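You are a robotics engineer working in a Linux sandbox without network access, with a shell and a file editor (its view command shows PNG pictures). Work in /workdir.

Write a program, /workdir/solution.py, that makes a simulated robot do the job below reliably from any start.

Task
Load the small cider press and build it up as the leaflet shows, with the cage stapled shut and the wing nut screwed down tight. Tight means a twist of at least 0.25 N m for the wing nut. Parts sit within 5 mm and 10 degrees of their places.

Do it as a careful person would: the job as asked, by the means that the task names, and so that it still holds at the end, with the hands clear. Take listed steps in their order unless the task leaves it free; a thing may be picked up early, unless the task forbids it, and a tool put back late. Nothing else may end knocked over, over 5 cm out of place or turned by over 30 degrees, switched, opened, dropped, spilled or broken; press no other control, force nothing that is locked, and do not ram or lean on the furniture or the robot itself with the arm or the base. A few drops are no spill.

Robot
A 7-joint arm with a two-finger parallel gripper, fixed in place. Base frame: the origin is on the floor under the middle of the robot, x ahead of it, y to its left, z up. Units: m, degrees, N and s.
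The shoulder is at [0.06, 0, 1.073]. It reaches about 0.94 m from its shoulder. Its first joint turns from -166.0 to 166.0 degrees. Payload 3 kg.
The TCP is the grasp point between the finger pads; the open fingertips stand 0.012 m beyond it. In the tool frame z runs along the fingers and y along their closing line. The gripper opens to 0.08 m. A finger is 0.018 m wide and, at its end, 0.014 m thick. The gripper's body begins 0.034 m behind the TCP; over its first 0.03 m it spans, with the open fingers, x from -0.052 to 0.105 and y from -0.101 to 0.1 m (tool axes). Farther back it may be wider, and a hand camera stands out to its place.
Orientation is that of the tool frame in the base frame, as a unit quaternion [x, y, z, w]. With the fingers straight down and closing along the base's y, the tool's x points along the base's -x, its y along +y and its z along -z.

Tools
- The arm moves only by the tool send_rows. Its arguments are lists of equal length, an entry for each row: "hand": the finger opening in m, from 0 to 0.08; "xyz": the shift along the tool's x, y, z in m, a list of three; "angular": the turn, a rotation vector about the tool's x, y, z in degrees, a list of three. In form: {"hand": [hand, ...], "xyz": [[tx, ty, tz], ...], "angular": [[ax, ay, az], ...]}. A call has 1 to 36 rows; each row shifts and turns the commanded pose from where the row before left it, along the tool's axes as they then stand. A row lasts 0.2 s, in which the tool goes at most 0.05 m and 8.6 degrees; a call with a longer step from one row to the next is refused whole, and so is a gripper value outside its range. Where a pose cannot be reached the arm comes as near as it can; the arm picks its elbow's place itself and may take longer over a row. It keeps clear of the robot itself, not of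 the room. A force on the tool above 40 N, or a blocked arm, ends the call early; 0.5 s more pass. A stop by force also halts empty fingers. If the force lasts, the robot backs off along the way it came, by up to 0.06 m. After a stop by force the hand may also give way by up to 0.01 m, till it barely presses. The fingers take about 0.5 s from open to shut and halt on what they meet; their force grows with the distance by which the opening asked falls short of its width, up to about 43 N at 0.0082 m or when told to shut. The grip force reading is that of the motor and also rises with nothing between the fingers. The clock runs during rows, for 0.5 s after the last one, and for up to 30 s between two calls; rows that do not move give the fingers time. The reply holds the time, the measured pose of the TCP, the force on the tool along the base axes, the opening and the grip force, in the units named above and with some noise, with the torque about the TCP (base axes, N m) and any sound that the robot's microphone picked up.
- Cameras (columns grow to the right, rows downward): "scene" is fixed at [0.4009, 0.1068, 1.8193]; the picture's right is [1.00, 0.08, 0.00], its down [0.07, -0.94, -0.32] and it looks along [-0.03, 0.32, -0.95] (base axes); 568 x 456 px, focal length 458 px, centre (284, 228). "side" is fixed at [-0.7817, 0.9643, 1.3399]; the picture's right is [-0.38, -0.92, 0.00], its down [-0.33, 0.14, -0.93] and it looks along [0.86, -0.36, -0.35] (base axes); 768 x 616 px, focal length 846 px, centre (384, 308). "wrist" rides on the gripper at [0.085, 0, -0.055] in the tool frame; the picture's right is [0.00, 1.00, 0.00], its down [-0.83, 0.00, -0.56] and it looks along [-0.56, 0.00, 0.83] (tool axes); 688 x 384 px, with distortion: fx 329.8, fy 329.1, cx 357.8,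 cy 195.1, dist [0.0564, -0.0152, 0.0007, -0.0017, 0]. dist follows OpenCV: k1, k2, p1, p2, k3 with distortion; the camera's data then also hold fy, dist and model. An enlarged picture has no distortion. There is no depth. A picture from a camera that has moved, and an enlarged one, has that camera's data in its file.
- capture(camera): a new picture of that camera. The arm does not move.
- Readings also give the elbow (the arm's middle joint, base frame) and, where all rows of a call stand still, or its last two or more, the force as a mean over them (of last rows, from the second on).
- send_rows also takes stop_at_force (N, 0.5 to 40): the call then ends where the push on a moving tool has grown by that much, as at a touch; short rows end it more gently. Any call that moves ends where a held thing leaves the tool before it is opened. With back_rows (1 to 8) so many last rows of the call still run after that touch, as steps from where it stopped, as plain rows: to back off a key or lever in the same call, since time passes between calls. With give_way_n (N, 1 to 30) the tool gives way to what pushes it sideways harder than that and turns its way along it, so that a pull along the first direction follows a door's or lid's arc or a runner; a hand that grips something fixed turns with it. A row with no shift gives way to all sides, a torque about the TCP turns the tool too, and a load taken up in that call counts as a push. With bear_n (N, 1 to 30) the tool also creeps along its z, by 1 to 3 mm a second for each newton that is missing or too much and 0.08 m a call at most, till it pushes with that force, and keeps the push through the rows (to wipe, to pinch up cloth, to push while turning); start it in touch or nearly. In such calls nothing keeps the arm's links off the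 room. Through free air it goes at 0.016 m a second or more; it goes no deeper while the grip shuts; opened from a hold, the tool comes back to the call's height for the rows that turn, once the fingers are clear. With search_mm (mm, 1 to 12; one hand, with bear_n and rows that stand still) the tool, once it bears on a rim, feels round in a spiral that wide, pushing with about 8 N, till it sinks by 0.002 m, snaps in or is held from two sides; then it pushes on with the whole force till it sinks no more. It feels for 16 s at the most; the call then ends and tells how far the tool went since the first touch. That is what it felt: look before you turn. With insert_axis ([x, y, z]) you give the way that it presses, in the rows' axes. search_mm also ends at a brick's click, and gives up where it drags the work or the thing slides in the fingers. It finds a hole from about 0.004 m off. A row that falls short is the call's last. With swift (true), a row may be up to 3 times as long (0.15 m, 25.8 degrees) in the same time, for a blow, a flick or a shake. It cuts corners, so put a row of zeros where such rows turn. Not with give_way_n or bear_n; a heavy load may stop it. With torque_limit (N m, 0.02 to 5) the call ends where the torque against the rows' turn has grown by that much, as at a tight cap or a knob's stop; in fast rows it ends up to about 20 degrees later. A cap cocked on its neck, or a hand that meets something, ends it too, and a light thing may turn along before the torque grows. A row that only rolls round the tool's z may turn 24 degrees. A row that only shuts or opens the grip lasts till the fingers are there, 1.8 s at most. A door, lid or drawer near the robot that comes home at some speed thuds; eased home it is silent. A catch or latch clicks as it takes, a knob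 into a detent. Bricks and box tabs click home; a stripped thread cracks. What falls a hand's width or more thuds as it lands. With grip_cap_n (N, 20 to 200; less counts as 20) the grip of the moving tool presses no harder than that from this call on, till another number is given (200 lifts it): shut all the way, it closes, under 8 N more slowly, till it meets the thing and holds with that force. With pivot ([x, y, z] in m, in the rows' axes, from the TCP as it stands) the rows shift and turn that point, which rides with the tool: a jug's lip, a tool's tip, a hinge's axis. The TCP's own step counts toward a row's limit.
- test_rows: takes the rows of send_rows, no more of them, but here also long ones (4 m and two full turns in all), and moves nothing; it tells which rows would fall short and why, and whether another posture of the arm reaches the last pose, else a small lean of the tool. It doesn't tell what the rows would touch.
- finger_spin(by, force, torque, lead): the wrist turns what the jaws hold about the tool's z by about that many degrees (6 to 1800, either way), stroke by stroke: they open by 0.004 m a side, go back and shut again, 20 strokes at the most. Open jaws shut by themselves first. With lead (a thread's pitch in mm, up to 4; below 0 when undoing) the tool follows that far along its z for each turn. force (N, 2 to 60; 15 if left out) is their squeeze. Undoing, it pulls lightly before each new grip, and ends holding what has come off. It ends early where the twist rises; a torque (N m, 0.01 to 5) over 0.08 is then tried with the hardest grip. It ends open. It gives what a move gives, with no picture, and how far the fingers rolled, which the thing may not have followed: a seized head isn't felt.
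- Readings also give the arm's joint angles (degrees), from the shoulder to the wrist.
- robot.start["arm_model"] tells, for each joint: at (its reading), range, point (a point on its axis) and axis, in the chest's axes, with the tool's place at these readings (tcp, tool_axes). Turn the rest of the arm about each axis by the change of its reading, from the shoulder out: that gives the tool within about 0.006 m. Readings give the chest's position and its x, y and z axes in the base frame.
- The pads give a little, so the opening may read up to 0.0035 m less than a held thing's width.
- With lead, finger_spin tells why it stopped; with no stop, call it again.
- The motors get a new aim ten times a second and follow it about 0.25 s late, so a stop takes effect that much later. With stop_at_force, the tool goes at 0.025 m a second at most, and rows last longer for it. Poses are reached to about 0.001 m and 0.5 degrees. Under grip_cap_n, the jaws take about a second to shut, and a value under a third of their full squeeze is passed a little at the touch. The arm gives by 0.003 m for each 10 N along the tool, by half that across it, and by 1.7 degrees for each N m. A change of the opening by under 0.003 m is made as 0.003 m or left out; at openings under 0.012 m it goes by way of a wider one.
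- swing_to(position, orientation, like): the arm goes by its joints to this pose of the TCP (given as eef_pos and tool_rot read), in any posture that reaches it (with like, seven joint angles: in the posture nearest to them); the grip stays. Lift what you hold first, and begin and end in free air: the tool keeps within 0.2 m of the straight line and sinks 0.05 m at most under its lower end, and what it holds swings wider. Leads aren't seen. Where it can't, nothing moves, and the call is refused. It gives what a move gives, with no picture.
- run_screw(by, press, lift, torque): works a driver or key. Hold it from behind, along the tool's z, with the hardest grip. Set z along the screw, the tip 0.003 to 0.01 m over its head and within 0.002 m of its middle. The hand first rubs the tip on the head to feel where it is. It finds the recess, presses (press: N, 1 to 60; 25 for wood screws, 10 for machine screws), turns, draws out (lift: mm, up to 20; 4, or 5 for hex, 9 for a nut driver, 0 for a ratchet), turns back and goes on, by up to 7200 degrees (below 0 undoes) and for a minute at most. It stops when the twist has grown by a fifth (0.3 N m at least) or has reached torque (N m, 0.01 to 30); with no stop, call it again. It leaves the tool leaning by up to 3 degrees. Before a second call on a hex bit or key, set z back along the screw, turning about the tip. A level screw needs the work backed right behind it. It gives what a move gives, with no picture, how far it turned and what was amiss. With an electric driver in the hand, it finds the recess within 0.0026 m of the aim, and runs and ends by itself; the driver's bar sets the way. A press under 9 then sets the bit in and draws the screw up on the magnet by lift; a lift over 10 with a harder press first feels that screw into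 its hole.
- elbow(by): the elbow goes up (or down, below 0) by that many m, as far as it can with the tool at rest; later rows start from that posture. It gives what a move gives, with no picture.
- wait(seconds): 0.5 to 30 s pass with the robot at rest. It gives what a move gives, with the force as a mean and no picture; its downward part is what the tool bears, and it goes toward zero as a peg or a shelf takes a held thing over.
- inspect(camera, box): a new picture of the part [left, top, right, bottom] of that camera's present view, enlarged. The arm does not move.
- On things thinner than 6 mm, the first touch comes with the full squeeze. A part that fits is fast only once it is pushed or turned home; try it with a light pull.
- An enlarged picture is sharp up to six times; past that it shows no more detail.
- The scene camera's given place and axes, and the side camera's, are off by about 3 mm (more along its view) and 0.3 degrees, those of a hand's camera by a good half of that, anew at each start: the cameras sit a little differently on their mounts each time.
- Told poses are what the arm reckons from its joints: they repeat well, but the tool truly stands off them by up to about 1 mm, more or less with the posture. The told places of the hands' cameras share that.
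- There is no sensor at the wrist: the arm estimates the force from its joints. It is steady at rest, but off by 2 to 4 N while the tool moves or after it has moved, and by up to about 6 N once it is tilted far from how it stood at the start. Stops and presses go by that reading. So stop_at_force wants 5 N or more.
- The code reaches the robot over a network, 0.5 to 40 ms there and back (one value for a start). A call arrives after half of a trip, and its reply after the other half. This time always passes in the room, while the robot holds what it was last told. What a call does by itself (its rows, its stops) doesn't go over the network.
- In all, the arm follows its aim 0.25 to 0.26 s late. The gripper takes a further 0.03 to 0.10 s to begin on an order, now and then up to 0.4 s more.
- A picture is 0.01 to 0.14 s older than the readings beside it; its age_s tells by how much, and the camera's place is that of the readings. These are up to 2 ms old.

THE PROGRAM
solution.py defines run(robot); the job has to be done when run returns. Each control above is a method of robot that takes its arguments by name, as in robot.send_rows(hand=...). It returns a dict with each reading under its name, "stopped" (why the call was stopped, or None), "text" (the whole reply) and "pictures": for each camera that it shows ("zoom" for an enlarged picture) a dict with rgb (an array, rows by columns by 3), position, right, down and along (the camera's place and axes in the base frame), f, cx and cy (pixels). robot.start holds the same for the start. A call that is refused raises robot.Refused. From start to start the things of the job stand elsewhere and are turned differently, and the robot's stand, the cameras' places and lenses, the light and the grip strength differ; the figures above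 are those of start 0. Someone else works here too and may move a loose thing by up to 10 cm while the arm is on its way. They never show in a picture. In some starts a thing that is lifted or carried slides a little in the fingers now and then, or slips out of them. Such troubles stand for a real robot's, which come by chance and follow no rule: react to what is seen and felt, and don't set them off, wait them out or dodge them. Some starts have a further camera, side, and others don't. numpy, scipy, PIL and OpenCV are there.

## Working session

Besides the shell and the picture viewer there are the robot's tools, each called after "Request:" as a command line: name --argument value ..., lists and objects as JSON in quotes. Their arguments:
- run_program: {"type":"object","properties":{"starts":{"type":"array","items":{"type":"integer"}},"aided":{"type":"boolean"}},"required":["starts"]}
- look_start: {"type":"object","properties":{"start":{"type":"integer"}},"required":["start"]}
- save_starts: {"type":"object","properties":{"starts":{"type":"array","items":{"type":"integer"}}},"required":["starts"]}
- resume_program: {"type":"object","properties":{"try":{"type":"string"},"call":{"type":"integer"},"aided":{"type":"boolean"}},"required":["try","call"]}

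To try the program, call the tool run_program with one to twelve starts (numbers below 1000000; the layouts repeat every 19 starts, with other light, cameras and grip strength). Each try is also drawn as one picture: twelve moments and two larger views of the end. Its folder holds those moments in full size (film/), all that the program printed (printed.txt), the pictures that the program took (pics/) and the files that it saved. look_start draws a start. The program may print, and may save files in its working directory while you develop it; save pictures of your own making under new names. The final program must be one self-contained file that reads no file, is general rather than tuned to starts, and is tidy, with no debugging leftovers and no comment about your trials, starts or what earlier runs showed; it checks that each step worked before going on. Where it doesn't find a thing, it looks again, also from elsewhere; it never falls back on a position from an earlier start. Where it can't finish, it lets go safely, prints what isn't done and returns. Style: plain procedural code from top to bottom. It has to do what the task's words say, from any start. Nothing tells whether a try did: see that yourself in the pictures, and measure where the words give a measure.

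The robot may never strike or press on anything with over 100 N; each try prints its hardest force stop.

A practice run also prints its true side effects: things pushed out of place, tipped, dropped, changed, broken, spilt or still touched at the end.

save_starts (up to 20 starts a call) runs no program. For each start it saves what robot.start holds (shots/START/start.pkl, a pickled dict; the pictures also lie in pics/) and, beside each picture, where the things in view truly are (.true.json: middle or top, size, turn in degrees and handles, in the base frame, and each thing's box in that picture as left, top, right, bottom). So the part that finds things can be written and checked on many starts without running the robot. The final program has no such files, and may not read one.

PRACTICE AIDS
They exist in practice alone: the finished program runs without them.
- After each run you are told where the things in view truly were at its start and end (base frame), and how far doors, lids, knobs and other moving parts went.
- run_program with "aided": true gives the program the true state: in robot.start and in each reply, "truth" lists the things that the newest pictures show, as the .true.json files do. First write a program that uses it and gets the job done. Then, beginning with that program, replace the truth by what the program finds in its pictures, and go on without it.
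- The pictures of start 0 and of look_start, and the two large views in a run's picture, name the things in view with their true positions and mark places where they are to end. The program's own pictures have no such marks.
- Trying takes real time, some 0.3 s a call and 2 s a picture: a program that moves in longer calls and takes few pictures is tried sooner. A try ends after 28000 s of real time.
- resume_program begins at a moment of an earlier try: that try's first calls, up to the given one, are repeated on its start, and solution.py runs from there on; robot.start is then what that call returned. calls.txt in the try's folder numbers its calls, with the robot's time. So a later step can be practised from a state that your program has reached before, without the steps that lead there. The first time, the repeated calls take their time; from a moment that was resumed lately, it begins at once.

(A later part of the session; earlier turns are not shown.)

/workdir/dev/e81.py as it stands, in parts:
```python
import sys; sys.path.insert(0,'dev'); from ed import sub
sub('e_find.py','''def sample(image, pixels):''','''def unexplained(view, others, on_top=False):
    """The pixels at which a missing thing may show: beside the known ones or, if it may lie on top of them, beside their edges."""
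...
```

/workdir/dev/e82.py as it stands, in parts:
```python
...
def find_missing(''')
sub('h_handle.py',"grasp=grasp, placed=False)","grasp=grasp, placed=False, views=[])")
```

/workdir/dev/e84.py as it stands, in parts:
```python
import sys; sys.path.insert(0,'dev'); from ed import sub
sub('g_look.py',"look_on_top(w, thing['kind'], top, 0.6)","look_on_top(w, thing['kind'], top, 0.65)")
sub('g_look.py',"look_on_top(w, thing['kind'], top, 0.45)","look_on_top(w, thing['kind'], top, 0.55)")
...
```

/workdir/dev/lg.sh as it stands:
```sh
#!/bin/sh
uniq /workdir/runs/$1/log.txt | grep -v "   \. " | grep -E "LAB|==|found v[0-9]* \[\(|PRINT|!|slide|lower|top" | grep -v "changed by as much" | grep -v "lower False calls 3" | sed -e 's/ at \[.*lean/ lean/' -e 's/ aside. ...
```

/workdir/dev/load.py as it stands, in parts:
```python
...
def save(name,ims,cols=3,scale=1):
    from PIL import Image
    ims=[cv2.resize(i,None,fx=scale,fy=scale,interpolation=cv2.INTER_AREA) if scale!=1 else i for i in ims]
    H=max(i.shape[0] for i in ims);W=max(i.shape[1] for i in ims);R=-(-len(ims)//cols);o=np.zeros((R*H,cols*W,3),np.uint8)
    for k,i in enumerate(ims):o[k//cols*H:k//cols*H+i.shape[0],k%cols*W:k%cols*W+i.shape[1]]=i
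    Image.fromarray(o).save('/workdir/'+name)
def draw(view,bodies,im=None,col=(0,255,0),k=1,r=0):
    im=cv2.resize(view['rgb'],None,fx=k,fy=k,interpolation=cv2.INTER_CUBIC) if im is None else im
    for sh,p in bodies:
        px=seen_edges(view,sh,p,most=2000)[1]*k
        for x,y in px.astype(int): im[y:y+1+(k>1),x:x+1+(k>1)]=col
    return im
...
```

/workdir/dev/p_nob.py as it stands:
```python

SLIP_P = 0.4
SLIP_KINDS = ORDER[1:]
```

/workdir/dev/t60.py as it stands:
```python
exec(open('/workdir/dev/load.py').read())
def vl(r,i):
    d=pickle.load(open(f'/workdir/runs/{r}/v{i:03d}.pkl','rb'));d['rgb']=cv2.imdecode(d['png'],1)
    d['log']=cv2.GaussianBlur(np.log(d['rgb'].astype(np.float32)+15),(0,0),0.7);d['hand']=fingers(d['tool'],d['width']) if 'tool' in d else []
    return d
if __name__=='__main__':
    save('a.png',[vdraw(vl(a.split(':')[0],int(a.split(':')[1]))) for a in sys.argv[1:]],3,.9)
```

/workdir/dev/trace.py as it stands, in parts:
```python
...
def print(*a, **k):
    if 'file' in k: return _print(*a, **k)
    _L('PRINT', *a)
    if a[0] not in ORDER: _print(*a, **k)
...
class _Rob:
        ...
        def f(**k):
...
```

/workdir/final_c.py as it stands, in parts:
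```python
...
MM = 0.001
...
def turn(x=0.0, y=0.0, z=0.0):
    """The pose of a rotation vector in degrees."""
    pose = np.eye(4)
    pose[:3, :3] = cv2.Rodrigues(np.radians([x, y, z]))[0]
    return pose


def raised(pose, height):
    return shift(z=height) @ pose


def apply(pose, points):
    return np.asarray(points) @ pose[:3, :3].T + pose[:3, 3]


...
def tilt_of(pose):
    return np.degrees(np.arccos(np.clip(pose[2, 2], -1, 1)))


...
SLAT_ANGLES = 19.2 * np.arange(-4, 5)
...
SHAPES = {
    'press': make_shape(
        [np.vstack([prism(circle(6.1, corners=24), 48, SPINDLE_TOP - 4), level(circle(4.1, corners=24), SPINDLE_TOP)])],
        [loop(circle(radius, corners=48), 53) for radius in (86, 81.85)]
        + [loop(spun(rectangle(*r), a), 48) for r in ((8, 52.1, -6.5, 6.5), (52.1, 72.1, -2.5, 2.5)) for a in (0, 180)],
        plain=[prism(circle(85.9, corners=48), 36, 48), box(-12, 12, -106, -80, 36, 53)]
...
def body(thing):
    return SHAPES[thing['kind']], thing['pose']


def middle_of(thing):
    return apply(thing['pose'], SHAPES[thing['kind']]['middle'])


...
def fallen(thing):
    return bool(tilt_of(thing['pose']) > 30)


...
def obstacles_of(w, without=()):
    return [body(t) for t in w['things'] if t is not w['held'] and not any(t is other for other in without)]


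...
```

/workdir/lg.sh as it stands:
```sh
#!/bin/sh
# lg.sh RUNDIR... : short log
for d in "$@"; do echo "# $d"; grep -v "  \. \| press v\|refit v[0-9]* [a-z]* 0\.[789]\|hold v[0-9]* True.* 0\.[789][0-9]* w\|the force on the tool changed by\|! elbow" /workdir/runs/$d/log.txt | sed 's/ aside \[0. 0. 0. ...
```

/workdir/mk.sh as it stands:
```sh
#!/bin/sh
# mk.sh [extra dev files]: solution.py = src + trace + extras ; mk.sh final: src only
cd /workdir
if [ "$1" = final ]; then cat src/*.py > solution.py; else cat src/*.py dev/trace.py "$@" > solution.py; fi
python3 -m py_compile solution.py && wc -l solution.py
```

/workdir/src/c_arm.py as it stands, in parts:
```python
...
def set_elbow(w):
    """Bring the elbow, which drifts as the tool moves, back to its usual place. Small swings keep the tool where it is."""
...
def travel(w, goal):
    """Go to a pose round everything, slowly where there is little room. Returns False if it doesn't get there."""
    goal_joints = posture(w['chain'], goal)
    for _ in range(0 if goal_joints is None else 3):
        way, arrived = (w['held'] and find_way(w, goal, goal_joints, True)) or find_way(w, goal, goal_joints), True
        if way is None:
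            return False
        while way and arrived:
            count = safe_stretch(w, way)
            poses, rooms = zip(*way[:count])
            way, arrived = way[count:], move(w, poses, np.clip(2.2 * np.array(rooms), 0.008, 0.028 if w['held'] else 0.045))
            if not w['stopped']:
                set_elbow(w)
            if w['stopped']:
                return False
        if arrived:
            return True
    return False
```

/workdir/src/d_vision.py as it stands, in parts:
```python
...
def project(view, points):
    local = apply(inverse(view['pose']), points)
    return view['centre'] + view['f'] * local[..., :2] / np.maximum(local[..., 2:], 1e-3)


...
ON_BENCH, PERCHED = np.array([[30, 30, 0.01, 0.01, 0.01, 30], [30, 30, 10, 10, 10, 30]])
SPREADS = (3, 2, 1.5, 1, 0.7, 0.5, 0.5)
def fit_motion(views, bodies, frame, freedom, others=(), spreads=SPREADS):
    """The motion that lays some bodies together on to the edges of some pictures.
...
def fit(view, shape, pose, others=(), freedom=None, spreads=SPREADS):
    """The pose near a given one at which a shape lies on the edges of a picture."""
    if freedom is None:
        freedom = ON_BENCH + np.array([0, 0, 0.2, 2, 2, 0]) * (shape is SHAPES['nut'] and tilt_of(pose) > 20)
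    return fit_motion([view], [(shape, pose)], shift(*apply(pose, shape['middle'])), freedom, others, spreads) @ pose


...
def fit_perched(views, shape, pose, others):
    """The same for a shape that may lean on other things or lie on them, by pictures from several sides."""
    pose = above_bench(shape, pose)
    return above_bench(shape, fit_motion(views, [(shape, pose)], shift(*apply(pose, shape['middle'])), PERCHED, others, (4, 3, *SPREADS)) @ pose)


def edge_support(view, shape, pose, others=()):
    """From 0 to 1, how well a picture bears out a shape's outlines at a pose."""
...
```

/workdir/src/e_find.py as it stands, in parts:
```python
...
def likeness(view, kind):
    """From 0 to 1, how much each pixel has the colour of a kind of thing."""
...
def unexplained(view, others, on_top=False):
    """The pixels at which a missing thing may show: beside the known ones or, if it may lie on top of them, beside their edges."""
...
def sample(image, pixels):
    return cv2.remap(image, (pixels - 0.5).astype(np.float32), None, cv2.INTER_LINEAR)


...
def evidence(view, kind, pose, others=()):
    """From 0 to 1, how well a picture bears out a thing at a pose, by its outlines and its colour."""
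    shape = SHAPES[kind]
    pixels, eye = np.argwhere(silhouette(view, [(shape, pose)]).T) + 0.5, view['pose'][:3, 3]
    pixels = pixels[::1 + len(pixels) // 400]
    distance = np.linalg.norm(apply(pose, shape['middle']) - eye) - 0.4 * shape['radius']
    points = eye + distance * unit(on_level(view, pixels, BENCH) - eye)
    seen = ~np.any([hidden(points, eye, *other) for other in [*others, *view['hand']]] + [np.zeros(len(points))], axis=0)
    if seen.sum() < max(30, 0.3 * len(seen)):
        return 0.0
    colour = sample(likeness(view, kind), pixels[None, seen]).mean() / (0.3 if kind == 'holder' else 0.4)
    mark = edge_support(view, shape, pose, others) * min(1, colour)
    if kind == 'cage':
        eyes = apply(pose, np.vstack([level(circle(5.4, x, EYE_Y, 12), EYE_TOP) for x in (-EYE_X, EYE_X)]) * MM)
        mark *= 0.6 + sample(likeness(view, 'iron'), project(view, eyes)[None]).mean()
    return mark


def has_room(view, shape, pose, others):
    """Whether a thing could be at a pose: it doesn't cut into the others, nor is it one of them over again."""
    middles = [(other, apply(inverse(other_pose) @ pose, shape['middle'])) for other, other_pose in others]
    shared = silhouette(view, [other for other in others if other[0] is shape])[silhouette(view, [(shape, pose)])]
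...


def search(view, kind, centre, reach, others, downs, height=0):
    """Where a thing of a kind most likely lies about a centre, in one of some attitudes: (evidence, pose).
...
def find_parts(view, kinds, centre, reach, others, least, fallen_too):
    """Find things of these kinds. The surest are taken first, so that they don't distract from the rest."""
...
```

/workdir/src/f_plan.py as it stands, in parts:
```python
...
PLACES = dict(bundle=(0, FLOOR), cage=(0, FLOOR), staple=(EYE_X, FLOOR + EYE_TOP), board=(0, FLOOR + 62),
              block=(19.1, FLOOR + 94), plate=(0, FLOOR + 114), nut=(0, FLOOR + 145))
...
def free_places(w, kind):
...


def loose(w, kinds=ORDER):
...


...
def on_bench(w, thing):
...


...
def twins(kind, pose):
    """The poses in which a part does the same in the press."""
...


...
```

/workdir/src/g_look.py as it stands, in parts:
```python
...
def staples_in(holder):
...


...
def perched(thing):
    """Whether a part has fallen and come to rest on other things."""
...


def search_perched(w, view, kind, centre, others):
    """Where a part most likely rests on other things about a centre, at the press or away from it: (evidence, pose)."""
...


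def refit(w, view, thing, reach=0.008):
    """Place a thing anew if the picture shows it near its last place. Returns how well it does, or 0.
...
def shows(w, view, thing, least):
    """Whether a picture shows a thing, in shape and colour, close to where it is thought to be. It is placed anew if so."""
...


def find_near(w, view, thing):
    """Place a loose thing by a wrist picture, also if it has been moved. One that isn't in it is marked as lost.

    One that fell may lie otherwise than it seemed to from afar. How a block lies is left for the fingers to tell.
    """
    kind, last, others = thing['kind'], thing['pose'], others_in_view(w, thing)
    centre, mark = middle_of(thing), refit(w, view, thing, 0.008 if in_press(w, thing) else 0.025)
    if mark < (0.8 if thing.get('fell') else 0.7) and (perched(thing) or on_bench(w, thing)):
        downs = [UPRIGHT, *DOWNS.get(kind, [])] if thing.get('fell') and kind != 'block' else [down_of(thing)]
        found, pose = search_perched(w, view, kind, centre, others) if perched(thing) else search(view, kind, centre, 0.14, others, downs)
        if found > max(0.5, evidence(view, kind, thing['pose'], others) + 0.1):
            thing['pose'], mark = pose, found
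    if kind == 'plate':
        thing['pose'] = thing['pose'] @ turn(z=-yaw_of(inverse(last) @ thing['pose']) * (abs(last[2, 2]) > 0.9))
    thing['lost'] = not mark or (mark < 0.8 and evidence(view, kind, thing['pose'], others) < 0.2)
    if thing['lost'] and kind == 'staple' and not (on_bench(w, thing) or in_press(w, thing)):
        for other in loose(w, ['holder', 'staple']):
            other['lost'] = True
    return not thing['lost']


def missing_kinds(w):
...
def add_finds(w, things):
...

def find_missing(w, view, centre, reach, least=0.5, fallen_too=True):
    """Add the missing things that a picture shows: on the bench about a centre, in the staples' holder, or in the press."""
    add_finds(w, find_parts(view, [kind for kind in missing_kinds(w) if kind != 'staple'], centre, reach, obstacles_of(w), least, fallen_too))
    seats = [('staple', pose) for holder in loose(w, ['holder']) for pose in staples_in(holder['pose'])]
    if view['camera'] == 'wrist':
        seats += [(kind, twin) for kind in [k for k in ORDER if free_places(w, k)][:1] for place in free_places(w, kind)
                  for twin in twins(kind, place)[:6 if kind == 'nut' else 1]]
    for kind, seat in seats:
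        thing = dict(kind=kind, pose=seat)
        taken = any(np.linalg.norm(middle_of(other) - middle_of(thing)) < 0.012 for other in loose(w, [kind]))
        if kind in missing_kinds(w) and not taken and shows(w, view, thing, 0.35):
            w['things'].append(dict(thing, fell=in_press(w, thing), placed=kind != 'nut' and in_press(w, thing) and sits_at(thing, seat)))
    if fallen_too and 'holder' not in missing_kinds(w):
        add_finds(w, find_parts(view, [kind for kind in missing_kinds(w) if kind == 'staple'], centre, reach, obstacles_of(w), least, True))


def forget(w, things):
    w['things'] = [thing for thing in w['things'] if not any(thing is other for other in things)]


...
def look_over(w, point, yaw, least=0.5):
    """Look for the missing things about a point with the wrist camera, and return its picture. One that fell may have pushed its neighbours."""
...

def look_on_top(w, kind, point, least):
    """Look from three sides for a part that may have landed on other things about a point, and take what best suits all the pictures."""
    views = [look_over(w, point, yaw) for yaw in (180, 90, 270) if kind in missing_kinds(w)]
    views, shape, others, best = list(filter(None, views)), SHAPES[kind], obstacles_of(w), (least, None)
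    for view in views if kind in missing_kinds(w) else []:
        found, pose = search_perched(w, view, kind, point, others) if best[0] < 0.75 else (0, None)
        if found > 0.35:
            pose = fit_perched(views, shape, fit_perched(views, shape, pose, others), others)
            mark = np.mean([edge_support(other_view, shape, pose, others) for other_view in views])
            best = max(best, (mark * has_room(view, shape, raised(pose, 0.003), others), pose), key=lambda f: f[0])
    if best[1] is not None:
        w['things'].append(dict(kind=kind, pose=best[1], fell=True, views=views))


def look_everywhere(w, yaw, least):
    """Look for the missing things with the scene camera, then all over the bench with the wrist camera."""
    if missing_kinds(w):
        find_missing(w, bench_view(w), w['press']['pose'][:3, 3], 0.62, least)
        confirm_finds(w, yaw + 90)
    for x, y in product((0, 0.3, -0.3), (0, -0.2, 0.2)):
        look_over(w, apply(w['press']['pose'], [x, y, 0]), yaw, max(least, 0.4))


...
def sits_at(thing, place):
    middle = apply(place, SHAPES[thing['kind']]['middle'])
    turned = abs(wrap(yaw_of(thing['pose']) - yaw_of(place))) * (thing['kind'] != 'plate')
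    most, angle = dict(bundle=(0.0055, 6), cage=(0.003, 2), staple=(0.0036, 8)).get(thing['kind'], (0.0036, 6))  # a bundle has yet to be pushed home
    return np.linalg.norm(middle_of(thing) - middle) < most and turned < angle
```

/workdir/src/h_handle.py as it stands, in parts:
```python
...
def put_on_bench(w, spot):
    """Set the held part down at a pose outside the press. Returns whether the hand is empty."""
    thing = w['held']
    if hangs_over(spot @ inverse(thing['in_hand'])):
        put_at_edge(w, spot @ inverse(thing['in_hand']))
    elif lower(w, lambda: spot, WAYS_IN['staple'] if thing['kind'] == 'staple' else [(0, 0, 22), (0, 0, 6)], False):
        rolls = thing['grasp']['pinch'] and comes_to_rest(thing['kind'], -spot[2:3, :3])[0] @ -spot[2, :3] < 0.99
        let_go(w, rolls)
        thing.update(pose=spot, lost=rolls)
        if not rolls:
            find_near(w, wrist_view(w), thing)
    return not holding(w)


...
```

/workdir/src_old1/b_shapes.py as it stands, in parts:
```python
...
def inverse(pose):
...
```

```bash
cd /workdir && sed -n '/LAB drop board/,/== pick block/p' runs/076_start3/log.txt | grep -v "  \. " | cut -c1-120 | head -20; echo; dev/lg.sh 076_start4 | sed -n '/LAB drop/,$p' | cut -c1-120 | head -60; echo; dev/lg.sh 076_start15 | sed -n '/LAB drop/,$p' | cut -c1-120 | head -30
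```

```text
[234 414s] LAB drop board row 4 of 20 from press 279 height 90
[236 416s] travel failed [56.7 37.9  2.3 94.8 21.4 42.5 97.9] [199.7  91.6 109.7] [-2.3 -0.6  9.4]
[236 416s] lower False calls 3
[237 417s] == look round ['board'] t 366.1
[242 423s] found v50 [('board', [0.379, 0.645, 0.758], -51, None)]
[242 426s] == pick board [0.379, 0.645, 0.758] at [-19.  25.  32.] lean 17 skew (0, 0) cost 1.8 aside [0. 0. 0.] t 373.1
[245 431s] refit v51 board 0.88 [0.1 0.4 0. ] [-0. -0. -0.]
[247 434s] refit v52 board 0.87 [-0.2  0.   0. ] [-0.  -0.   0.1]
[253 440s] hold v53 True [0.  0.2 0.1] [-0.3  0.1  0. ] 0.84 w 0.0135
[254 444s] LAB drop board row 12 of 18 from press 51 height 183
[256 446s] travel failed [ 46.8  16.    4.6 115.6 -24.   52.2 -68. ] [  0.6  -4.2 -37. ] [ 0.3 -0.   0.3]
[256 446s] lower False calls 3
[257 446s] == look round ['board'] t 396.0
[260 457s] refit v54 board 0.5 [0.5 1.  0. ] [ 0.   0.  -0.6]
[260 457s] refit v54 board 0.5 [-1.2  0.1  0. ] [0.  0.  0.4]
[260 457s] found v54 []
[262 470s] refit v55 board 0.5 [4.5 0.4 0. ] [-0.  -0.   1.5]
[262 470s] PRINT board False [4.5 0.4 0. ] 1.5
[262 470s] found v55 [('board', [0.483, 0.408, 0.864], -43, np.False_)]
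[262 485s] == look round ['board'] t 410.1

[169 309s] LAB drop board row 23 of 25 from press 37 height 165
[172 311s] == look round ['board']
[175 325s] PRINT board False [14.8 -0.5 -0. ] 5.3
[175 325s] found v39 [('board', [0.395, 0.412, 0.864], 140, False_)]
[175 339s] == look round ['board']
[178 364s] PRINT board True [-0.4  0.9  0. ] 1.9
[178 364s] found v40 [('board', [0.403, 0.401, 0.864], 137, True_)]
[178 368s] == pick board [0.449, 0.559, 0.758] lean -17 skew (0, 0) cost 3.2
[193 403s] LAB drop board row 23 of 25 from press 63 height 149
[207 427s] PRINT board True [ 1.5  1.1 -0. ] -0.4
[207 430s] == pick block [0.484, 0.167, 0.75] lean 9 skew (0, 0) cost 1.1
[225 464s] lower False calls 6
[225 467s] == bench [0.59 0.28]
[235 495s] == pick block [0.596, 0.285, 0.75] lean 0 skew (0, 0) cost 1.1
[252 539s] lower False calls 6
[252 541s] == bench [0.6  0.28]
[263 573s] == pick block [0.209, 0.454, 0.75] lean 9 skew (0, 0) cost 1.2
[275 596s] LAB drop block row 12 of 15 from press 68 height 178
[278 599s] == look round ['block']
[281 602s] found v66 [('block', [0.217, 0.413, 0.749], -70, None)]
[283 608s] == pick block [0.218, 0.415, 0.749] lean 45 skew (0, 0) cost 4.3
[297 631s] == pick block [0.219, 0.414, 0.75] lean 17 skew (0, 0) cost 1.1
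[317 675s] PRINT block True [-2.2 -1.9 -0. ] 0.3
[317 677s] == pick block [0.596, 0.282, 0.75] lean 0 skew (0, 0) cost 1.4
[332 717s] lower False calls 6
[332 718s] == bench [0.31 0.59]
[343 744s] == pick block [0.314, 0.595, 0.75] lean 0 skew (0, 0) cost 0.8
[362 773s]   ! send_rows {} ['stopped in row 2: the force on the tool passed its limit at 58 N (the readings are from af
[362 773s] lower False calls 2
[362 774s] == bench [0.24 0.52]
[373 795s] == pick block [0.243, 0.524, 0.75] lean 17 skew (0, 0) cost 1.0
[412 849s] lower False calls 26
[412 851s] == bench [0.25 0.52]
[422 868s] == pick block [0.246, 0.525, 0.75] lean 24 skew (0, 0) cost 1.2
[462 932s] == bench [0.25 0.52]
[472 955s] == pick block [0.248, 0.525, 0.75] lean 17 skew (0, 0) cost 1.4
[522 1025s] == bench [0.25 0.52]
[531 1042s] == pick block [0.248, 0.524, 0.75] lean 31 skew (0, 0) cost 1.4
[581 1120s] lower False calls 40
[581 1121s] == bench [0.25 0.56]
[590 1139s] == pick block [0.248, 0.559, 0.75] lean 0 skew (0, 0) cost 1.4
[643 1212s] lower True calls 40
[647 1216s] PRINT block True [-1.5  1.1  0. ] 5.2
[647 1216s] == pick plate [0.749, 0.075, 0.751] lean 0 skew (0, 0) cost 0.1
[661 1235s] LAB drop plate row 12 of 24 from press 180 height 130
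[662 1236s]   ! send_rows {} ['heard: thud']
[664 1237s] == look round ['plate']
[667 1242s] found v145 [('plate', [0.547, 0.291, 0.751], 10, None)]
[667 1243s] == pick plate [0.547, 0.291, 0.751] lean 0 skew (0, 0) cost 0.1
[716 1322s] == bench [0.25 0.52]
[726 1336s] == pick plate [0.248, 0.524, 0.75] lean 0 skew (0, 0) cost 0.2
[774 1421s] lower True calls 35
[778 1425s] PRINT plate True [-3.   0.8  0. ] -1.9
[778 1425s] == pick nut [0.714, 0.234, 0.755] lean 0 skew (0, 0) cost 0.0
[799 1457s] LAB nut on spindle
[799 1457s] PRINT The press is built up and the wing nut is tight.

[131 233s] LAB drop cage row 7 of 23 from press 167 height 94
[132 234s]   ! send_rows {} ['heard: thud']
[134 236s] == look round ['cage']
[137 243s] found v29 [('cage', [0.227, 0.43, 0.771], 178, None)]
[137 246s] == pick cage [0.227, 0.43, 0.771] lean 9 skew (0, 0) cost 2.7
[147 293s] == bench [0.19 0.57]
[156 311s] == look round ['cage']
[159 318s] found v34 [('cage', [0.176, 0.55, 0.786], -175, None)]
[159 319s] == pick cage [0.176, 0.55, 0.786] lean 52 skew (0, 0) cost 0.9
[170 337s]   ! send_rows {} ['stopped in row 5: the held thing left the tool']
[170 337s] lower False calls 1
[171 338s] == look round ['cage']
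[174 345s] found v38 [('cage', [0.143, 0.396, 0.771], 142, None)]
[174 347s] == pick cage [0.143, 0.396, 0.771] lean 31 skew (0, 0) cost 1.8
[185 394s] == bench [0.25 0.53]
[199 417s] == look round ['cage']
[202 425s] found v43 [('cage', [0.217, 0.524, 0.786], 104, None)]
[202 426s] == pick cage [0.217, 0.524, 0.786] lean 45 skew (0, 0) cost 1.5
[223 458s] PRINT cage True [-0.3  1.1  0. ] -0.5
[223 459s] == pick cage [0.548, 0.361, 0.786] lean 45 skew (0, 0) cost 2.0
[237 475s] LAB drop cage row 4 of 23 from press 159 height 70
[240 478s] == look round ['cage']
[243 483s] found v52 [('cage', [0.558, 0.371, 0.786], 47, None)]
[243 486s] == pick cage [0.558, 0.371, 0.786] lean -45 skew (0, 0) cost 2.9
[257 544s] LAB drop cage row 18 of 22 from press 91 height 69
[260 546s] == look round ['cage']
[263 555s] found v56 [('cage', [0.521, 0.547, 0.771], 151, None)]
[263 558s] == pick cage [0.521, 0.547, 0.771] lean -24 skew (0, 0) cost 1.6
[274 601s] == bench [0.59 0.28]
[285 645s] == pick cage [0.594, 0.313, 0.786] lean 45 skew (0, 0) cost 1.9
```

```bash
cd /workdir && export OMP_NUM_THREADS=1 OPENBLAS_NUM_THREADS=1 && sed -n '/^\[262 485s/,/== pick block/p' runs/076_start3/log.txt | grep -v "  \. " | grep -E "board|==" | cut -c1-120 | head -24; echo;  sed -n '/^\[285 645s/,$p' runs/076_start15/log.txt | grep -v "  \. " | cut -c1-140 | head -50;  python3 dev/t60.py 076_start3:54 076_start3:55 076_start3:57 076_start4:39 076_start4:40 076_start4:46
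```

```text
[262 485s] == look round ['board'] t 410.1
[265 510s] found v56 [('board', [0.52, 0.498, 0.758], 120, None)]
[267 518s] refit v57 board 0 [0. 0. 0.] [ 0. -0. -0.]
[267 519s] refit v57 board 0 [0. 0. 0.] [ 0. -0. -0.]
[271 527s] refit v58 board 0 [0. 0. 0.] [ 0. -0. -0.]
[271 528s] refit v58 board 0 [0. 0. 0.] [ 0. -0. -0.]
[273 538s] refit v59 board 0.51 [5.1 1.6 0. ] [-0.   0.  -0.7]
[273 538s] PRINT board False [5.1 1.6 0. ] -0.7
[273 538s] found v59 [('board', [0.485, 0.408, 0.864], -46, np.False_)]
[273 554s] == look round ['board'] t 457.3
[276 579s] found v60 [('board', [0.512, 0.504, 0.758], 136, None)]
[278 589s] refit v61 board 0 [-0.  0.  0.] [0. 0. 0.]
[278 589s] refit v61 board 0 [-0.  0.  0.] [0. 0. 0.]
[280 595s] refit v62 board 0 [-0.  0.  0.] [0. 0. 0.]
[280 596s] refit v62 board 0 [-0.  0.  0.] [0. 0. 0.]
[282 606s] refit v63 board 0.5 [1.5 1.8 0. ] [-0.  -0.   0.9]
[282 606s] PRINT board True [1.5 1.8 0. ] 0.9
[282 606s] found v63 [('board', [0.482, 0.411, 0.864], -44, np.True_)]
[282 608s] == pick board [0.625, 0.448, 0.758] at [19. 25. 32.] lean 17 skew (0, 0) cost 4.4 aside [0. 0. 0.] t 504.2
[285 618s] refit v64 board 0.88 [ 0.5 -0.3 -0. ] [-0.   0.   0.1]
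[287 621s] refit v65 board 0.86 [ 0.2  0.1 -0. ] [-0.  0.  0.]
[309 676s] refit v69 board 0.92 [-0.2 -0.2  0. ] [-0.   0.  -0.4]
[309 676s] PRINT board True [-0.6  0.3  0. ] -0.4
[309 678s] == pick block [0.115, 0.563, 0.75] at [ 0. 38. 20.] lean 0 skew (0, 0) cost 0.9 aside [0. 0. 0.] t 556.2

[285 645s] == pick cage [0.594, 0.313, 0.786] at [ 0. 61. 86.] lean 45 skew (0, 0) cost 1.9 aside [0. 0. 0.] t 494.5
[289 663s] refit v62 cage 0.7 [-0.2  0.8  0. ] [-0.   0.  -0.3]
[290 670s] == pick cage [0.614, 0.307, 0.786] at [ 0. 61. 86.] lean 45 skew (0, 0) cost 1.5 aside [0. 0. 0.] t 526.5
[293 673s] refit v63 cage 0.62 [-0.1  0.1  0. ] [-0.  -0.  -1.9]
[295 699s] refit v64 cage 0.55 [-0.2  0.2  0. ] [-0.  -0.  -0.2]
[300 731s] hold v65 True [ 0.  -0.8  0. ] [ 1.1  0.6 -0.3] 0.46 w 0.0099
[304 742s] hold v66 True [0.2 0.  0.3] [ 0.1 -1.7  0.3] 0.49 w 0.0096
[304 743s] press v66 ['[-0.3 -0.1  0. ] [ 0. -0.  0.]', '[ 0.4 -0.1  0. ] [-0.   0.   0.1]']
[306 748s]   ! send_rows {'stop_at_force': 8} ['stopped in row 4: the force on the tool changed by as much as was asked']
[309 752s] hold v67 True [ 0.1 -0.2  0.1] [-0.2 -1.   0.8] 0.46 w 0.0096
[309 752s] press v67 ['[-0.  -0.2 -0. ] [ 0. -0. -0.]', '[-0.1  0.3 -0. ] [-0.   0.  -0.1]']
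[312 759s]   ! send_rows {'stop_at_force': 8} ['stopped in row 4: the force on the tool changed by as much as was asked']
[315 763s] hold v68 True [-0.1  0.1 -0.1] [ 0.1 -0.5  0.2] 0.45 w 0.0096
[315 763s] press v68 ['[0.1 0.5 0. ] [-0. -0.  0.]', '[-0.2 -0.3  0. ] [0. 0. 0.]']
[318 770s]   ! send_rows {'stop_at_force': 8} ['stopped in row 4: the force on the tool changed by as much as was asked']
[321 774s] hold v69 True [ 0.1 -0.1  0.1] [-0.1 -0.4  0.3] 0.45 w 0.0096
[321 774s] press v69 ['[0.1 0.2 0. ] [-0. -0.  0.]', '[-0.2 -0.2  0. ] [0.  0.  0.1]']
[324 781s]   ! send_rows {'stop_at_force': 8} ['stopped in row 4: the force on the tool changed by as much as was asked']
[325 782s] lower True calls 25
[329 787s] press v70 ['[ 0.2 -0.  -0. ] [-0. -0.  0.]']
[329 787s] refit v70 cage 0.45 [-0.5 11.8  0. ] [-0.   0.  -0.7]
[329 787s] == look round ['cage'] t 609.1
[332 809s] refit v71 cage 0.54 [-3.2  4.1  0. ] [-0.  0. -1.]
[332 809s] found v71 []
[334 835s] found v72 [('cage', [0.26, 0.234, 0.786], -47, None)]
[337 846s] refit v73 cage 0.62 [ 0.4  0.7 -0. ] [ 0.  -0.   0.2]
[337 848s] refit v73 cage 0.62 [ 0.  0. -0.] [-0. -0.  0.]
[343 860s] refit v74 cage 0.7 [-0.3 -0.  -0. ] [ 0.  -0.   0.3]
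[343 861s] refit v74 cage 0.68 [-0.1 -0.2 -0. ] [-0.  -0.  -0.2]
[343 863s] == pick cage [0.26, 0.234, 0.786] at [ 0. 61. 86.] lean -45 skew (0, 0) cost 1.6 aside [79.7   6.91  0.  ] t 669.0
[346 869s] refit v75 cage 0.85 [0.4 0.6 0. ] [-0.  0.  0.]
[348 872s] refit v76 cage 0.78 [-2.1  0.7  0. ] [-0.  -0.  -1.3]
[354 905s] hold v77 True [ 0.6 -1.5  0.7] [ 1.5 -0.3  1.7] 0.74 w 0.0096
[356 915s] hold v78 False [0. 0. 0.] [0. 0. 0.] 0.28 w 0.0109
[356 915s] lower False calls 2
[356 915s] == bench [0.22 0.54]
[358 923s] hold v79 True [ 2.7 -0.7 -3.7] [ 1.4 -3.4  1.6] 0.69 w 0.0096
[359 926s]   ! send_rows {'stop_at_force': 10} ['stopped in row 7: the force on the tool changed by as much as was asked']
[362 930s] hold v80 True [ 0.5 -0.4  0.6] [-0.3 -0.1  1.1] 0.65 w 0.0096
[366 936s]   ! send_rows {'stop_at_force': 8} ['stopped in row 3: the force on the tool changed by as much as was asked']
[369 939s] hold v81 True [ 0.1 -0.1  0.1] [-0.9  0.   0.5] 0.68 w 0.0096
[373 947s]   ! send_rows {'stop_at_force': 8} ['stopped in row 3: the force on the tool changed by as much as was asked']
[376 950s] hold v82 True [-0.1 -0.3 -0.1] [-0.9  0.8  0.8] 0.67 w 0.0096
[380 956s]   ! send_rows {'stop_at_force': 8} ['stopped in row 3: the force on the tool changed by as much as was asked']
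[383 960s] hold v83 True [-0.4  0.1 -0.5] [-1.  -1.4  0.4] 0.72 w 0.0096
[387 966s]   ! send_rows {'stop_at_force': 8} ['stopped in row 3: the force on the tool changed by as much as was asked']
[390 969s] hold v84 True [-1.  -0.2 -1.3] [ 0.7 -2.   0.3] 0.71 w 0.0096
[391 972s]   ! send_rows {'stop_at_force': 10} ['stopped in row 6: the force on the tool changed by as much as was asked']
[392 973s] lower False calls 36
[392 973s] Traceback (most recent call last):
```

View /workdir/a.png

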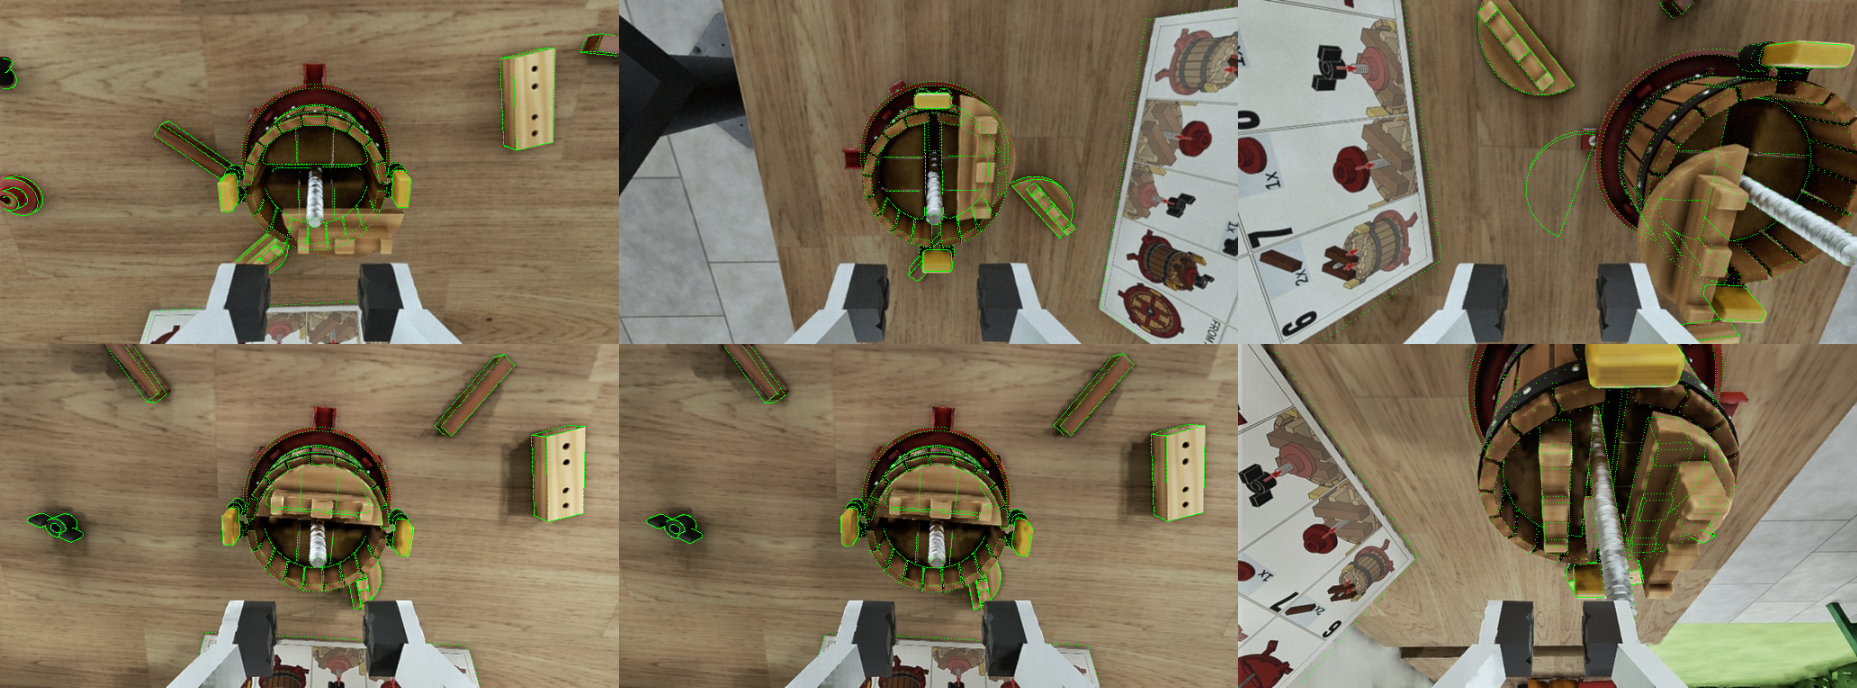

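```bash
cd /workdir && export OMP_NUM_THREADS=1 OPENBLAS_NUM_THREADS=1 && cat > dev/e85.py <<'E'
import sys; sys.path.insert(0,'dev'); from ed import sub
s=open('src/g_look.py').read()
a=s.index('def find_missing(');b=s.index('def forget(')
s=s[:a]+'''def find_missing(w, view, centre, reach, least=0.5, fallen_too=True):
    """Add the missing things that a picture shows, on the bench about a centre or in the staples' holder."""
    add_finds(w, find_parts(view, [kind for kind in missing_kinds(w) if kind != 'staple'], centre, reach, obstacles_of(w), least, fallen_too))
    for staple in [dict(kind='staple', pose=pose) for holder in loose(w, ['holder']) for pose in staples_in(holder['pose'])]:
        taken = any(np.linalg.norm(middle_of(other) - middle_of(staple)) < 0.012 for other in loose(w, ['staple']))
        if 'staple' in missing_kinds(w) and not taken and shows(w, view, staple, 0.35):
            w['things'].append(staple)
    if fallen_too and 'holder' not in missing_kinds(w):
        add_finds(w, find_parts(view, [kind for kind in missing_kinds(w) if kind == 'staple'], centre, reach, obstacles_of(w), least, True))


'''+s[b:]
a=s.index('def look_on_top(');b=s.index('def look_everywhere(')
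s=s[:a]+'''def poses_on_top(w, views, kind, point):
    """The likely poses of a part in a free place of the press, and then those on top of other things about a point."""
    shape, others = SHAPES[kind], obstacles_of(w)
    for pose in [twin for place in free_places(w, kind) for twin in twins(kind, place)[:6 if kind == 'nut' else 1]]:
        pose = fit_motion(views, [(shape, pose)], pose, ON_BENCH, others, (4, 3, *SPREADS)) @ pose
        if max(evidence(view, kind, pose, others) for view in views) > 0.35:
            yield pose
    for view in views:
        mark, pose = search_perched(w, view, kind, point, others)
        if mark > 0.35:
            pose = fit_perched(views, shape, fit_perched(views, shape, pose, others), others)
            if has_room(view, shape, raised(pose, 0.003), others):
                yield pose


def look_on_top(w, kind, point, least):
    """Look from three sides for a part that may have landed in the press or on other things, and take what best suits all the pictures."""
    views, best = list(filter(None, (look_over(w, point, yaw) for yaw in (180, 90, 270) if kind in missing_kinds(w)))), None
    for pose in poses_on_top(w, views, kind, point) if views and kind in missing_kinds(w) else []:
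        mark = np.mean([edge_support(view, SHAPES[kind], pose, obstacles_of(w)) for view in views])
        if mark > least:
            least, best = mark, dict(kind=kind, pose=pose, fell=True, views=views)
        if mark > 0.8:
            break
    if best:
        best['placed'] = kind != 'nut' and any(sits_at(best, twin) for place in free_places(w, kind) for twin in twins(kind, place))
        w['things'].append(best)


'''+s[b:]
open('src/g_look.py','w').write(s)
sub('g_look.py',"return np.linalg.norm(middle_of(thing) - middle) < most and turned < angle","return np.linalg.norm(middle_of(thing) - middle) < most and max(turned, tilt_of(thing['pose'])) < angle")
E
python3 dev/e85.py
cat > dev/t71.py <<'E'
exec(open('/workdir/dev/t60.py').read().split("if __name__")[0])
import time
ims=[]
for a in sys.argv[1:]:
    r,ids,kind=a.split(':');V=[vl(r,int(i)) for i in ids.split(',')];th=[t for t in V[0]['things']]
    if kind[0]=='-':
        kind=kind[1:];x=[t for t in th if t['kind']==kind and t.get('placed')][-1];th=[t for t in th if t is not x]
    w=dict(things=list(th),press=th[0],held=None);c=apply(th[0]['pose'],[0,0,PLACES[kind][1]*MM]);t0=time.time();best=(0,None)
    for p in poses_on_top(w,V,kind,c):
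        m=[round(edge_support(v,SHAPES[kind],p,[body(t) for t in th]),2) for v in V];best=max(best,(np.mean(m),p),key=lambda f:f[0])
        print(a,m,(apply(inverse(th[0]['pose'])@p,SHAPES[kind]['middle'])/MM).round(),(-p[2,:3]).round(2),round(time.time()-t0))
        if np.mean(m)>.8:break
    for v in V:
        im=v['rgb'] if best[1] is None else draw(v,[(SHAPES[kind],best[1])])
        ims.append(cv2.resize(im[40:300,220:500],None,fx=1.3,fy=1.3))
save('a.png',ims,6,.8)
E
python3 dev/t71.py 076_start3:54,55,63:board 076_start4:39,40:board 075_start7:81,82,83:-staple 075_start7:81,82,83:-block 075_start15:187,190,229:nut;  python3 dev/t60.py 076_start15:62 076_start15:64 076_start15:66 ; cp a.png b.png
```

```text
076_start3:54,55,63:board [0.47, 0.46, 0.5] [  1.  33. 124.] [ 0.  0. -1.] 0
076_start3:54,55,63:board [0.72, 0.82, 0.82] [-24.  45. 154.] [ 0.    0.01 -1.  ] 31
076_start3:54,55,63:board [0.72, 0.82, 0.82] [-24.  45. 154.] [ 0.    0.01 -1.  ] 51
076_start3:54,55,63:board [0.72, 0.82, 0.82] [-24.  45. 154.] [ 0.    0.01 -1.  ] 73
076_start4:39,40:board [0.46, 0.46] [  2. -32. 124.] [-0.  0. -1.] 0
076_start4:39,40:board [0.88, 0.9] [ -1. -37. 155.] [-0.    0.01 -1.  ] 22
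075_start7:81,82,83:-staple [0.86, 0.65, 0.88] [-76.  -1. 131.] [-0.  0. -1.] 0
075_start7:81,82,83:-staple [0.87, 0.81, 0.89] [-74.  -2. 134.] [ 0.03 -0.05 -1.  ] 5
075_start7:81,82,83:-block [0.81, 0.7, 0.82] [ 17.   1. 148.] [-0. -0. -1.] 0
075_start7:81,82,83:-block [0.49, 0.53, 0.34] [-24. -11. 175.] [ 0.38 -0.13 -0.92] 10
075_start7:81,82,83:-block [0.58, 0.44, 0.57] [ 18. -29. 151.] [-0.17  0.29 -0.94] 27
075_start15:187,190,229:nut [0.66, 0.53, 0.61] [  0.   1. 204.] [-0.  0. -1.] 0
075_start15:187,190,229:nut [0.83, 0.83, 0.67] [  0.   1. 204.] [-0.  0. -1.] 0
075_start15:187,190,229:nut [0.79, 0.63, 0.69] [  0.   1. 204.] [ 0.  0. -1.] 1
075_start15:187,190,229:nut [0.52, 0.64, 0.59] [  0.   1. 204.] [ 0.  0. -1.] 1
075_start15:187,190,229:nut [0.5, 0.51, 0.59] [  1.   1. 204.] [ 0.  0. -1.] 1
075_start15:187,190,229:nut [0.6, 0.51, 0.62] [  0.   1. 204.] [ 0. -0. -1.] 1
075_start15:187,190,229:nut [0.67, 0.39, 0.58] [ -3.  17. 187.] [-0.31  0.95 -0.03] 12
075_start15:187,190,229:nut [0.1, 0.89, 0.0] [108. -70. 226.] [0.5  0.87 0.  ] 24
```

View /workdir/b.png

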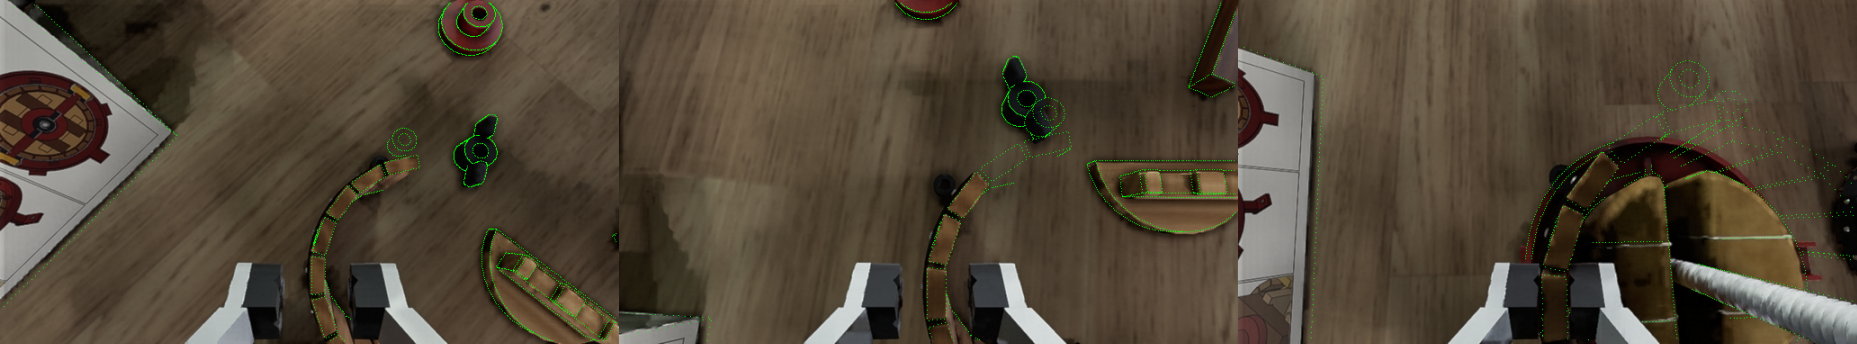

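```bash
cd /workdir && export OMP_NUM_THREADS=1 OPENBLAS_NUM_THREADS=1 && cat > dev/t73.py <<'E'
exec(open('/workdir/dev/t60.py').read().split("if __name__")[0])
import re
out=[]
for d in sorted(glob.glob('/workdir/runs/07[0-6]*_start*/log.txt')):
    r=d.split('/')[-2];L=open(d).read().split('\n');last=None
    for l in L:
        m=re.search(r'== pick cage \[([^\]]*)\]',l)
        if m: last=np.array(eval(m.group(1)))
        elif '== ' in l: last=None
        m=re.search(r'refit v(\d+) cage',l)
        if m and last is not None:
            v=vl(r,int(m.group(1)));t=min([t for t in v['things'] if t['kind']=='cage'],key=lambda t:np.linalg.norm(middle_of(t)-last))
            if fallen(t): continue
            o=[body(x) for x in v['things'] if x is not t];sh=SHAPES['cage']
            w=dict(things=v['things'],held=None,tool=v['tool'],width=.03,opening=.03);t.pop('fell',0);refit(w,v,t,.025)
            P=[fit(v,sh,t['pose']@turn(z=a),o) for a in SLAT_ANGLES[2:7]]
            e=np.array([edge_support(v,sh,p,o) for p in P]);f=np.array([evidence(v,'cage',p,o) for p in P])
            out.append((np.delete(e,2).max()-e[2],np.delete(f,2).max()/max(f[2],.01),r,m.group(1),e.round(2),f.round(2)))
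out.sort(key=lambda x:-x[0]);print(len(out))
for x in out[:14]: print(round(x[0],2),round(x[1],2),*x[2:])
print(np.percentile([x[0] for x in out],[10,50,90]),np.percentile([x[1] for x in out],[10,50,90]))
E
python3 dev/t73.py
```

```text
196
0.12 0.96 076_start15 64 [0.38 0.41 0.55 0.6  0.67] [0.23 0.24 0.44 0.37 0.42]
0.07 0.84 076_start15 63 [0.47 0.47 0.62 0.59 0.69] [0.29 0.29 0.56 0.37 0.47]
0.05 1.03 071_start17 24 [0.53 0.67 0.76 0.81 0.76] [0.35 0.41 0.48 0.49 0.47]
0.05 1.19 071_start11 43 [0.69 0.71 0.74 0.76 0.79] [0.09 0.11 0.09 0.07 0.1 ]
0.02 1.03 076_start15 75 [0.8  0.86 0.84 0.82 0.63] [0.48 0.52 0.5  0.5  0.38]
0.02 1.29 076_start3 23 [0.76 0.83 0.81 0.69 0.58] [0.46 0.48 0.37 0.3  0.25]
0.02 1.22 076_start12 21 [0.81 0.82 0.8  0.75 0.43] [0.44 0.41 0.42 0.51 0.34]
0.02 1.02 075_start12 21 [0.79 0.85 0.83 0.69 0.51] [0.48 0.51 0.5  0.43 0.28]
0.02 1.02 076_start12 24 [0.78 0.86 0.85 0.82 0.82] [0.47 0.52 0.51 0.46 0.34]
0.01 1.14 076_start3 27 [0.73 0.78 0.77 0.71 0.7 ] [0.44 0.44 0.39 0.34 0.3 ]
0.01 1.23 076_start15 62 [0.63 0.65 0.7  0.71 0.61] [0.54 0.41 0.44 0.44 0.37]
0.01 1.26 076_start15 54 [0.76 0.79 0.78 0.78 0.71] [0.34 0.36 0.35 0.44 0.4 ]
0.0 1.24 076_start15 70 [0.28 0.3  0.35 0.35 0.32] [0.12 0.12 0.17 0.19 0.21]
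0.0 1.04 076_start15 76 [0.79 0.79 0.79 0.75 0.37] [0.43 0.41 0.42 0.41 0.2 ]
[-0.20164064 -0.1685998  -0.02118043] [0.44382085 0.48179871 1.00423187]
```

```bash
cd /workdir && export OMP_NUM_THREADS=1 OPENBLAS_NUM_THREADS=1 && cat > dev/t74.py <<'E'
import glob,re,numpy as np
M=[]
for d in sorted(glob.glob('/workdir/runs/0[4-7]*_start*/log.txt')):
    on=False;fell=False
    for l in open(d):
        if '== pick cage' in l: on=True
        elif '== ' in l or ' hold ' in l: on=False
        if 'found' in l and "'cage'" in l: fell=True
        m=re.search(r'refit v(\d+) cage (\S+)',l)
        if m and on: M.append((float(m.group(2)),fell))
M=np.array(M)
for f in (0,1): x=np.sort(M[M[:,1]==f,0]);print(len(x),x[:22],np.median(x))
E
python3 dev/t74.py
```

```text
287 [0.   0.57 0.68 0.69 0.69 0.7  0.72 0.72 0.72 0.72 0.73 0.73 0.73 0.73
 0.73 0.74 0.74 0.74 0.74 0.74 0.75 0.75] 0.83
179 [0.   0.   0.   0.   0.   0.   0.   0.   0.   0.   0.   0.   0.   0.
 0.   0.   0.   0.   0.   0.45 0.47 0.47] 0.78
```

```bash
cd /workdir && export OMP_NUM_THREADS=1 OPENBLAS_NUM_THREADS=1 && cat > dev/e86.py <<'E'
import sys; sys.path.insert(0,'dev'); from ed import sub
sub('g_look.py',"""    if mark < (0.8 if thing.get('fell') else 0.7) and (perched(thing) or on_bench(w, thing)):
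""","""    if kind == 'cage' and not fallen(thing):  # it is sought anew from farther off, since close by one slat looks like the next
        mark *= mark > (0.55 if thing.get('fell') else 0.7)
    elif mark < (0.8 if thing.get('fell') else 0.7) and (perched(thing) or on_bench(w, thing)):
""")
sub('e_find.py',"sample(likeness(view, 'iron'), project(view, eyes)[None])","sample(likeness(view, 'iron') * unexplained(view, others), project(view, eyes)[None])")
sub('h_handle.py',"""        thing.update(pose=spot, lost=rolls)
        if not rolls:
""","""        thing.update(pose=spot, lost=rolls or (thing['kind'] == 'cage' and thing['grasp']['pinch']))
        if not thing['lost']:
""")
E
python3 dev/e86.py; ./mk.sh dev/p_nob.py dev/x_slip.py; sed -n '/^\[360 /,/^\[362 /p' runs/076_start4/log.txt | cut -c1-170
```

```text
2382 solution.py
[360 763s] hold v85 True [0.4 0.3 0.4] [-0.4 -1.7  0.2] 0.95 w 0.0173
[361 770s]   . 14 rows err [-6.4 11.1 13.8] 2.0 z 188.2 F [-21.1  21.6  26.3] M [0.18 0.02 0.17] w 0.0173 q [  42    7   10  134   -1   36 -172]
[362 773s]   ! send_rows {} ['stopped in row 2: the force on the tool passed its limit at 58 N (the readings are from after the stop)']
```

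```bash
cd /workdir && cat > dev/e87.py <<'E'
import sys; sys.path.insert(0,'dev'); from ed import sub
sub('c_arm.py',"""            if not w['stopped']:
                set_elbow(w)
            if w['stopped']:
                return False
""","""            if w['stopped'] or np.linalg.norm(w['force']) > 18:
                return False
            set_elbow(w)
            if w['stopped']:
                return False
""")
E
python3 dev/e87.py; ./mk.sh dev/p_nob.py dev/x_slip.py; cat runs/0[4-6]*_start*/log.txt | grep "  \. .* rows" | python3 -c "
import sys,re,numpy as np
F=[]
for l in sys.stdin:
    m=re.search(r'\. (\d+) rows.* F \[([^\]]*)\]',l)
    if m and int(m.group(1))>12:F.append(np.linalg.norm(list(map(float,m.group(2).split()))))
F=np.array(F);print(len(F),np.percentile(F,[50,90,99,99.9]),(F>18).sum())"
```

```text
2383 solution.py
1594 [2.02361026 4.06411118 7.55417753 9.30449155] 0
```

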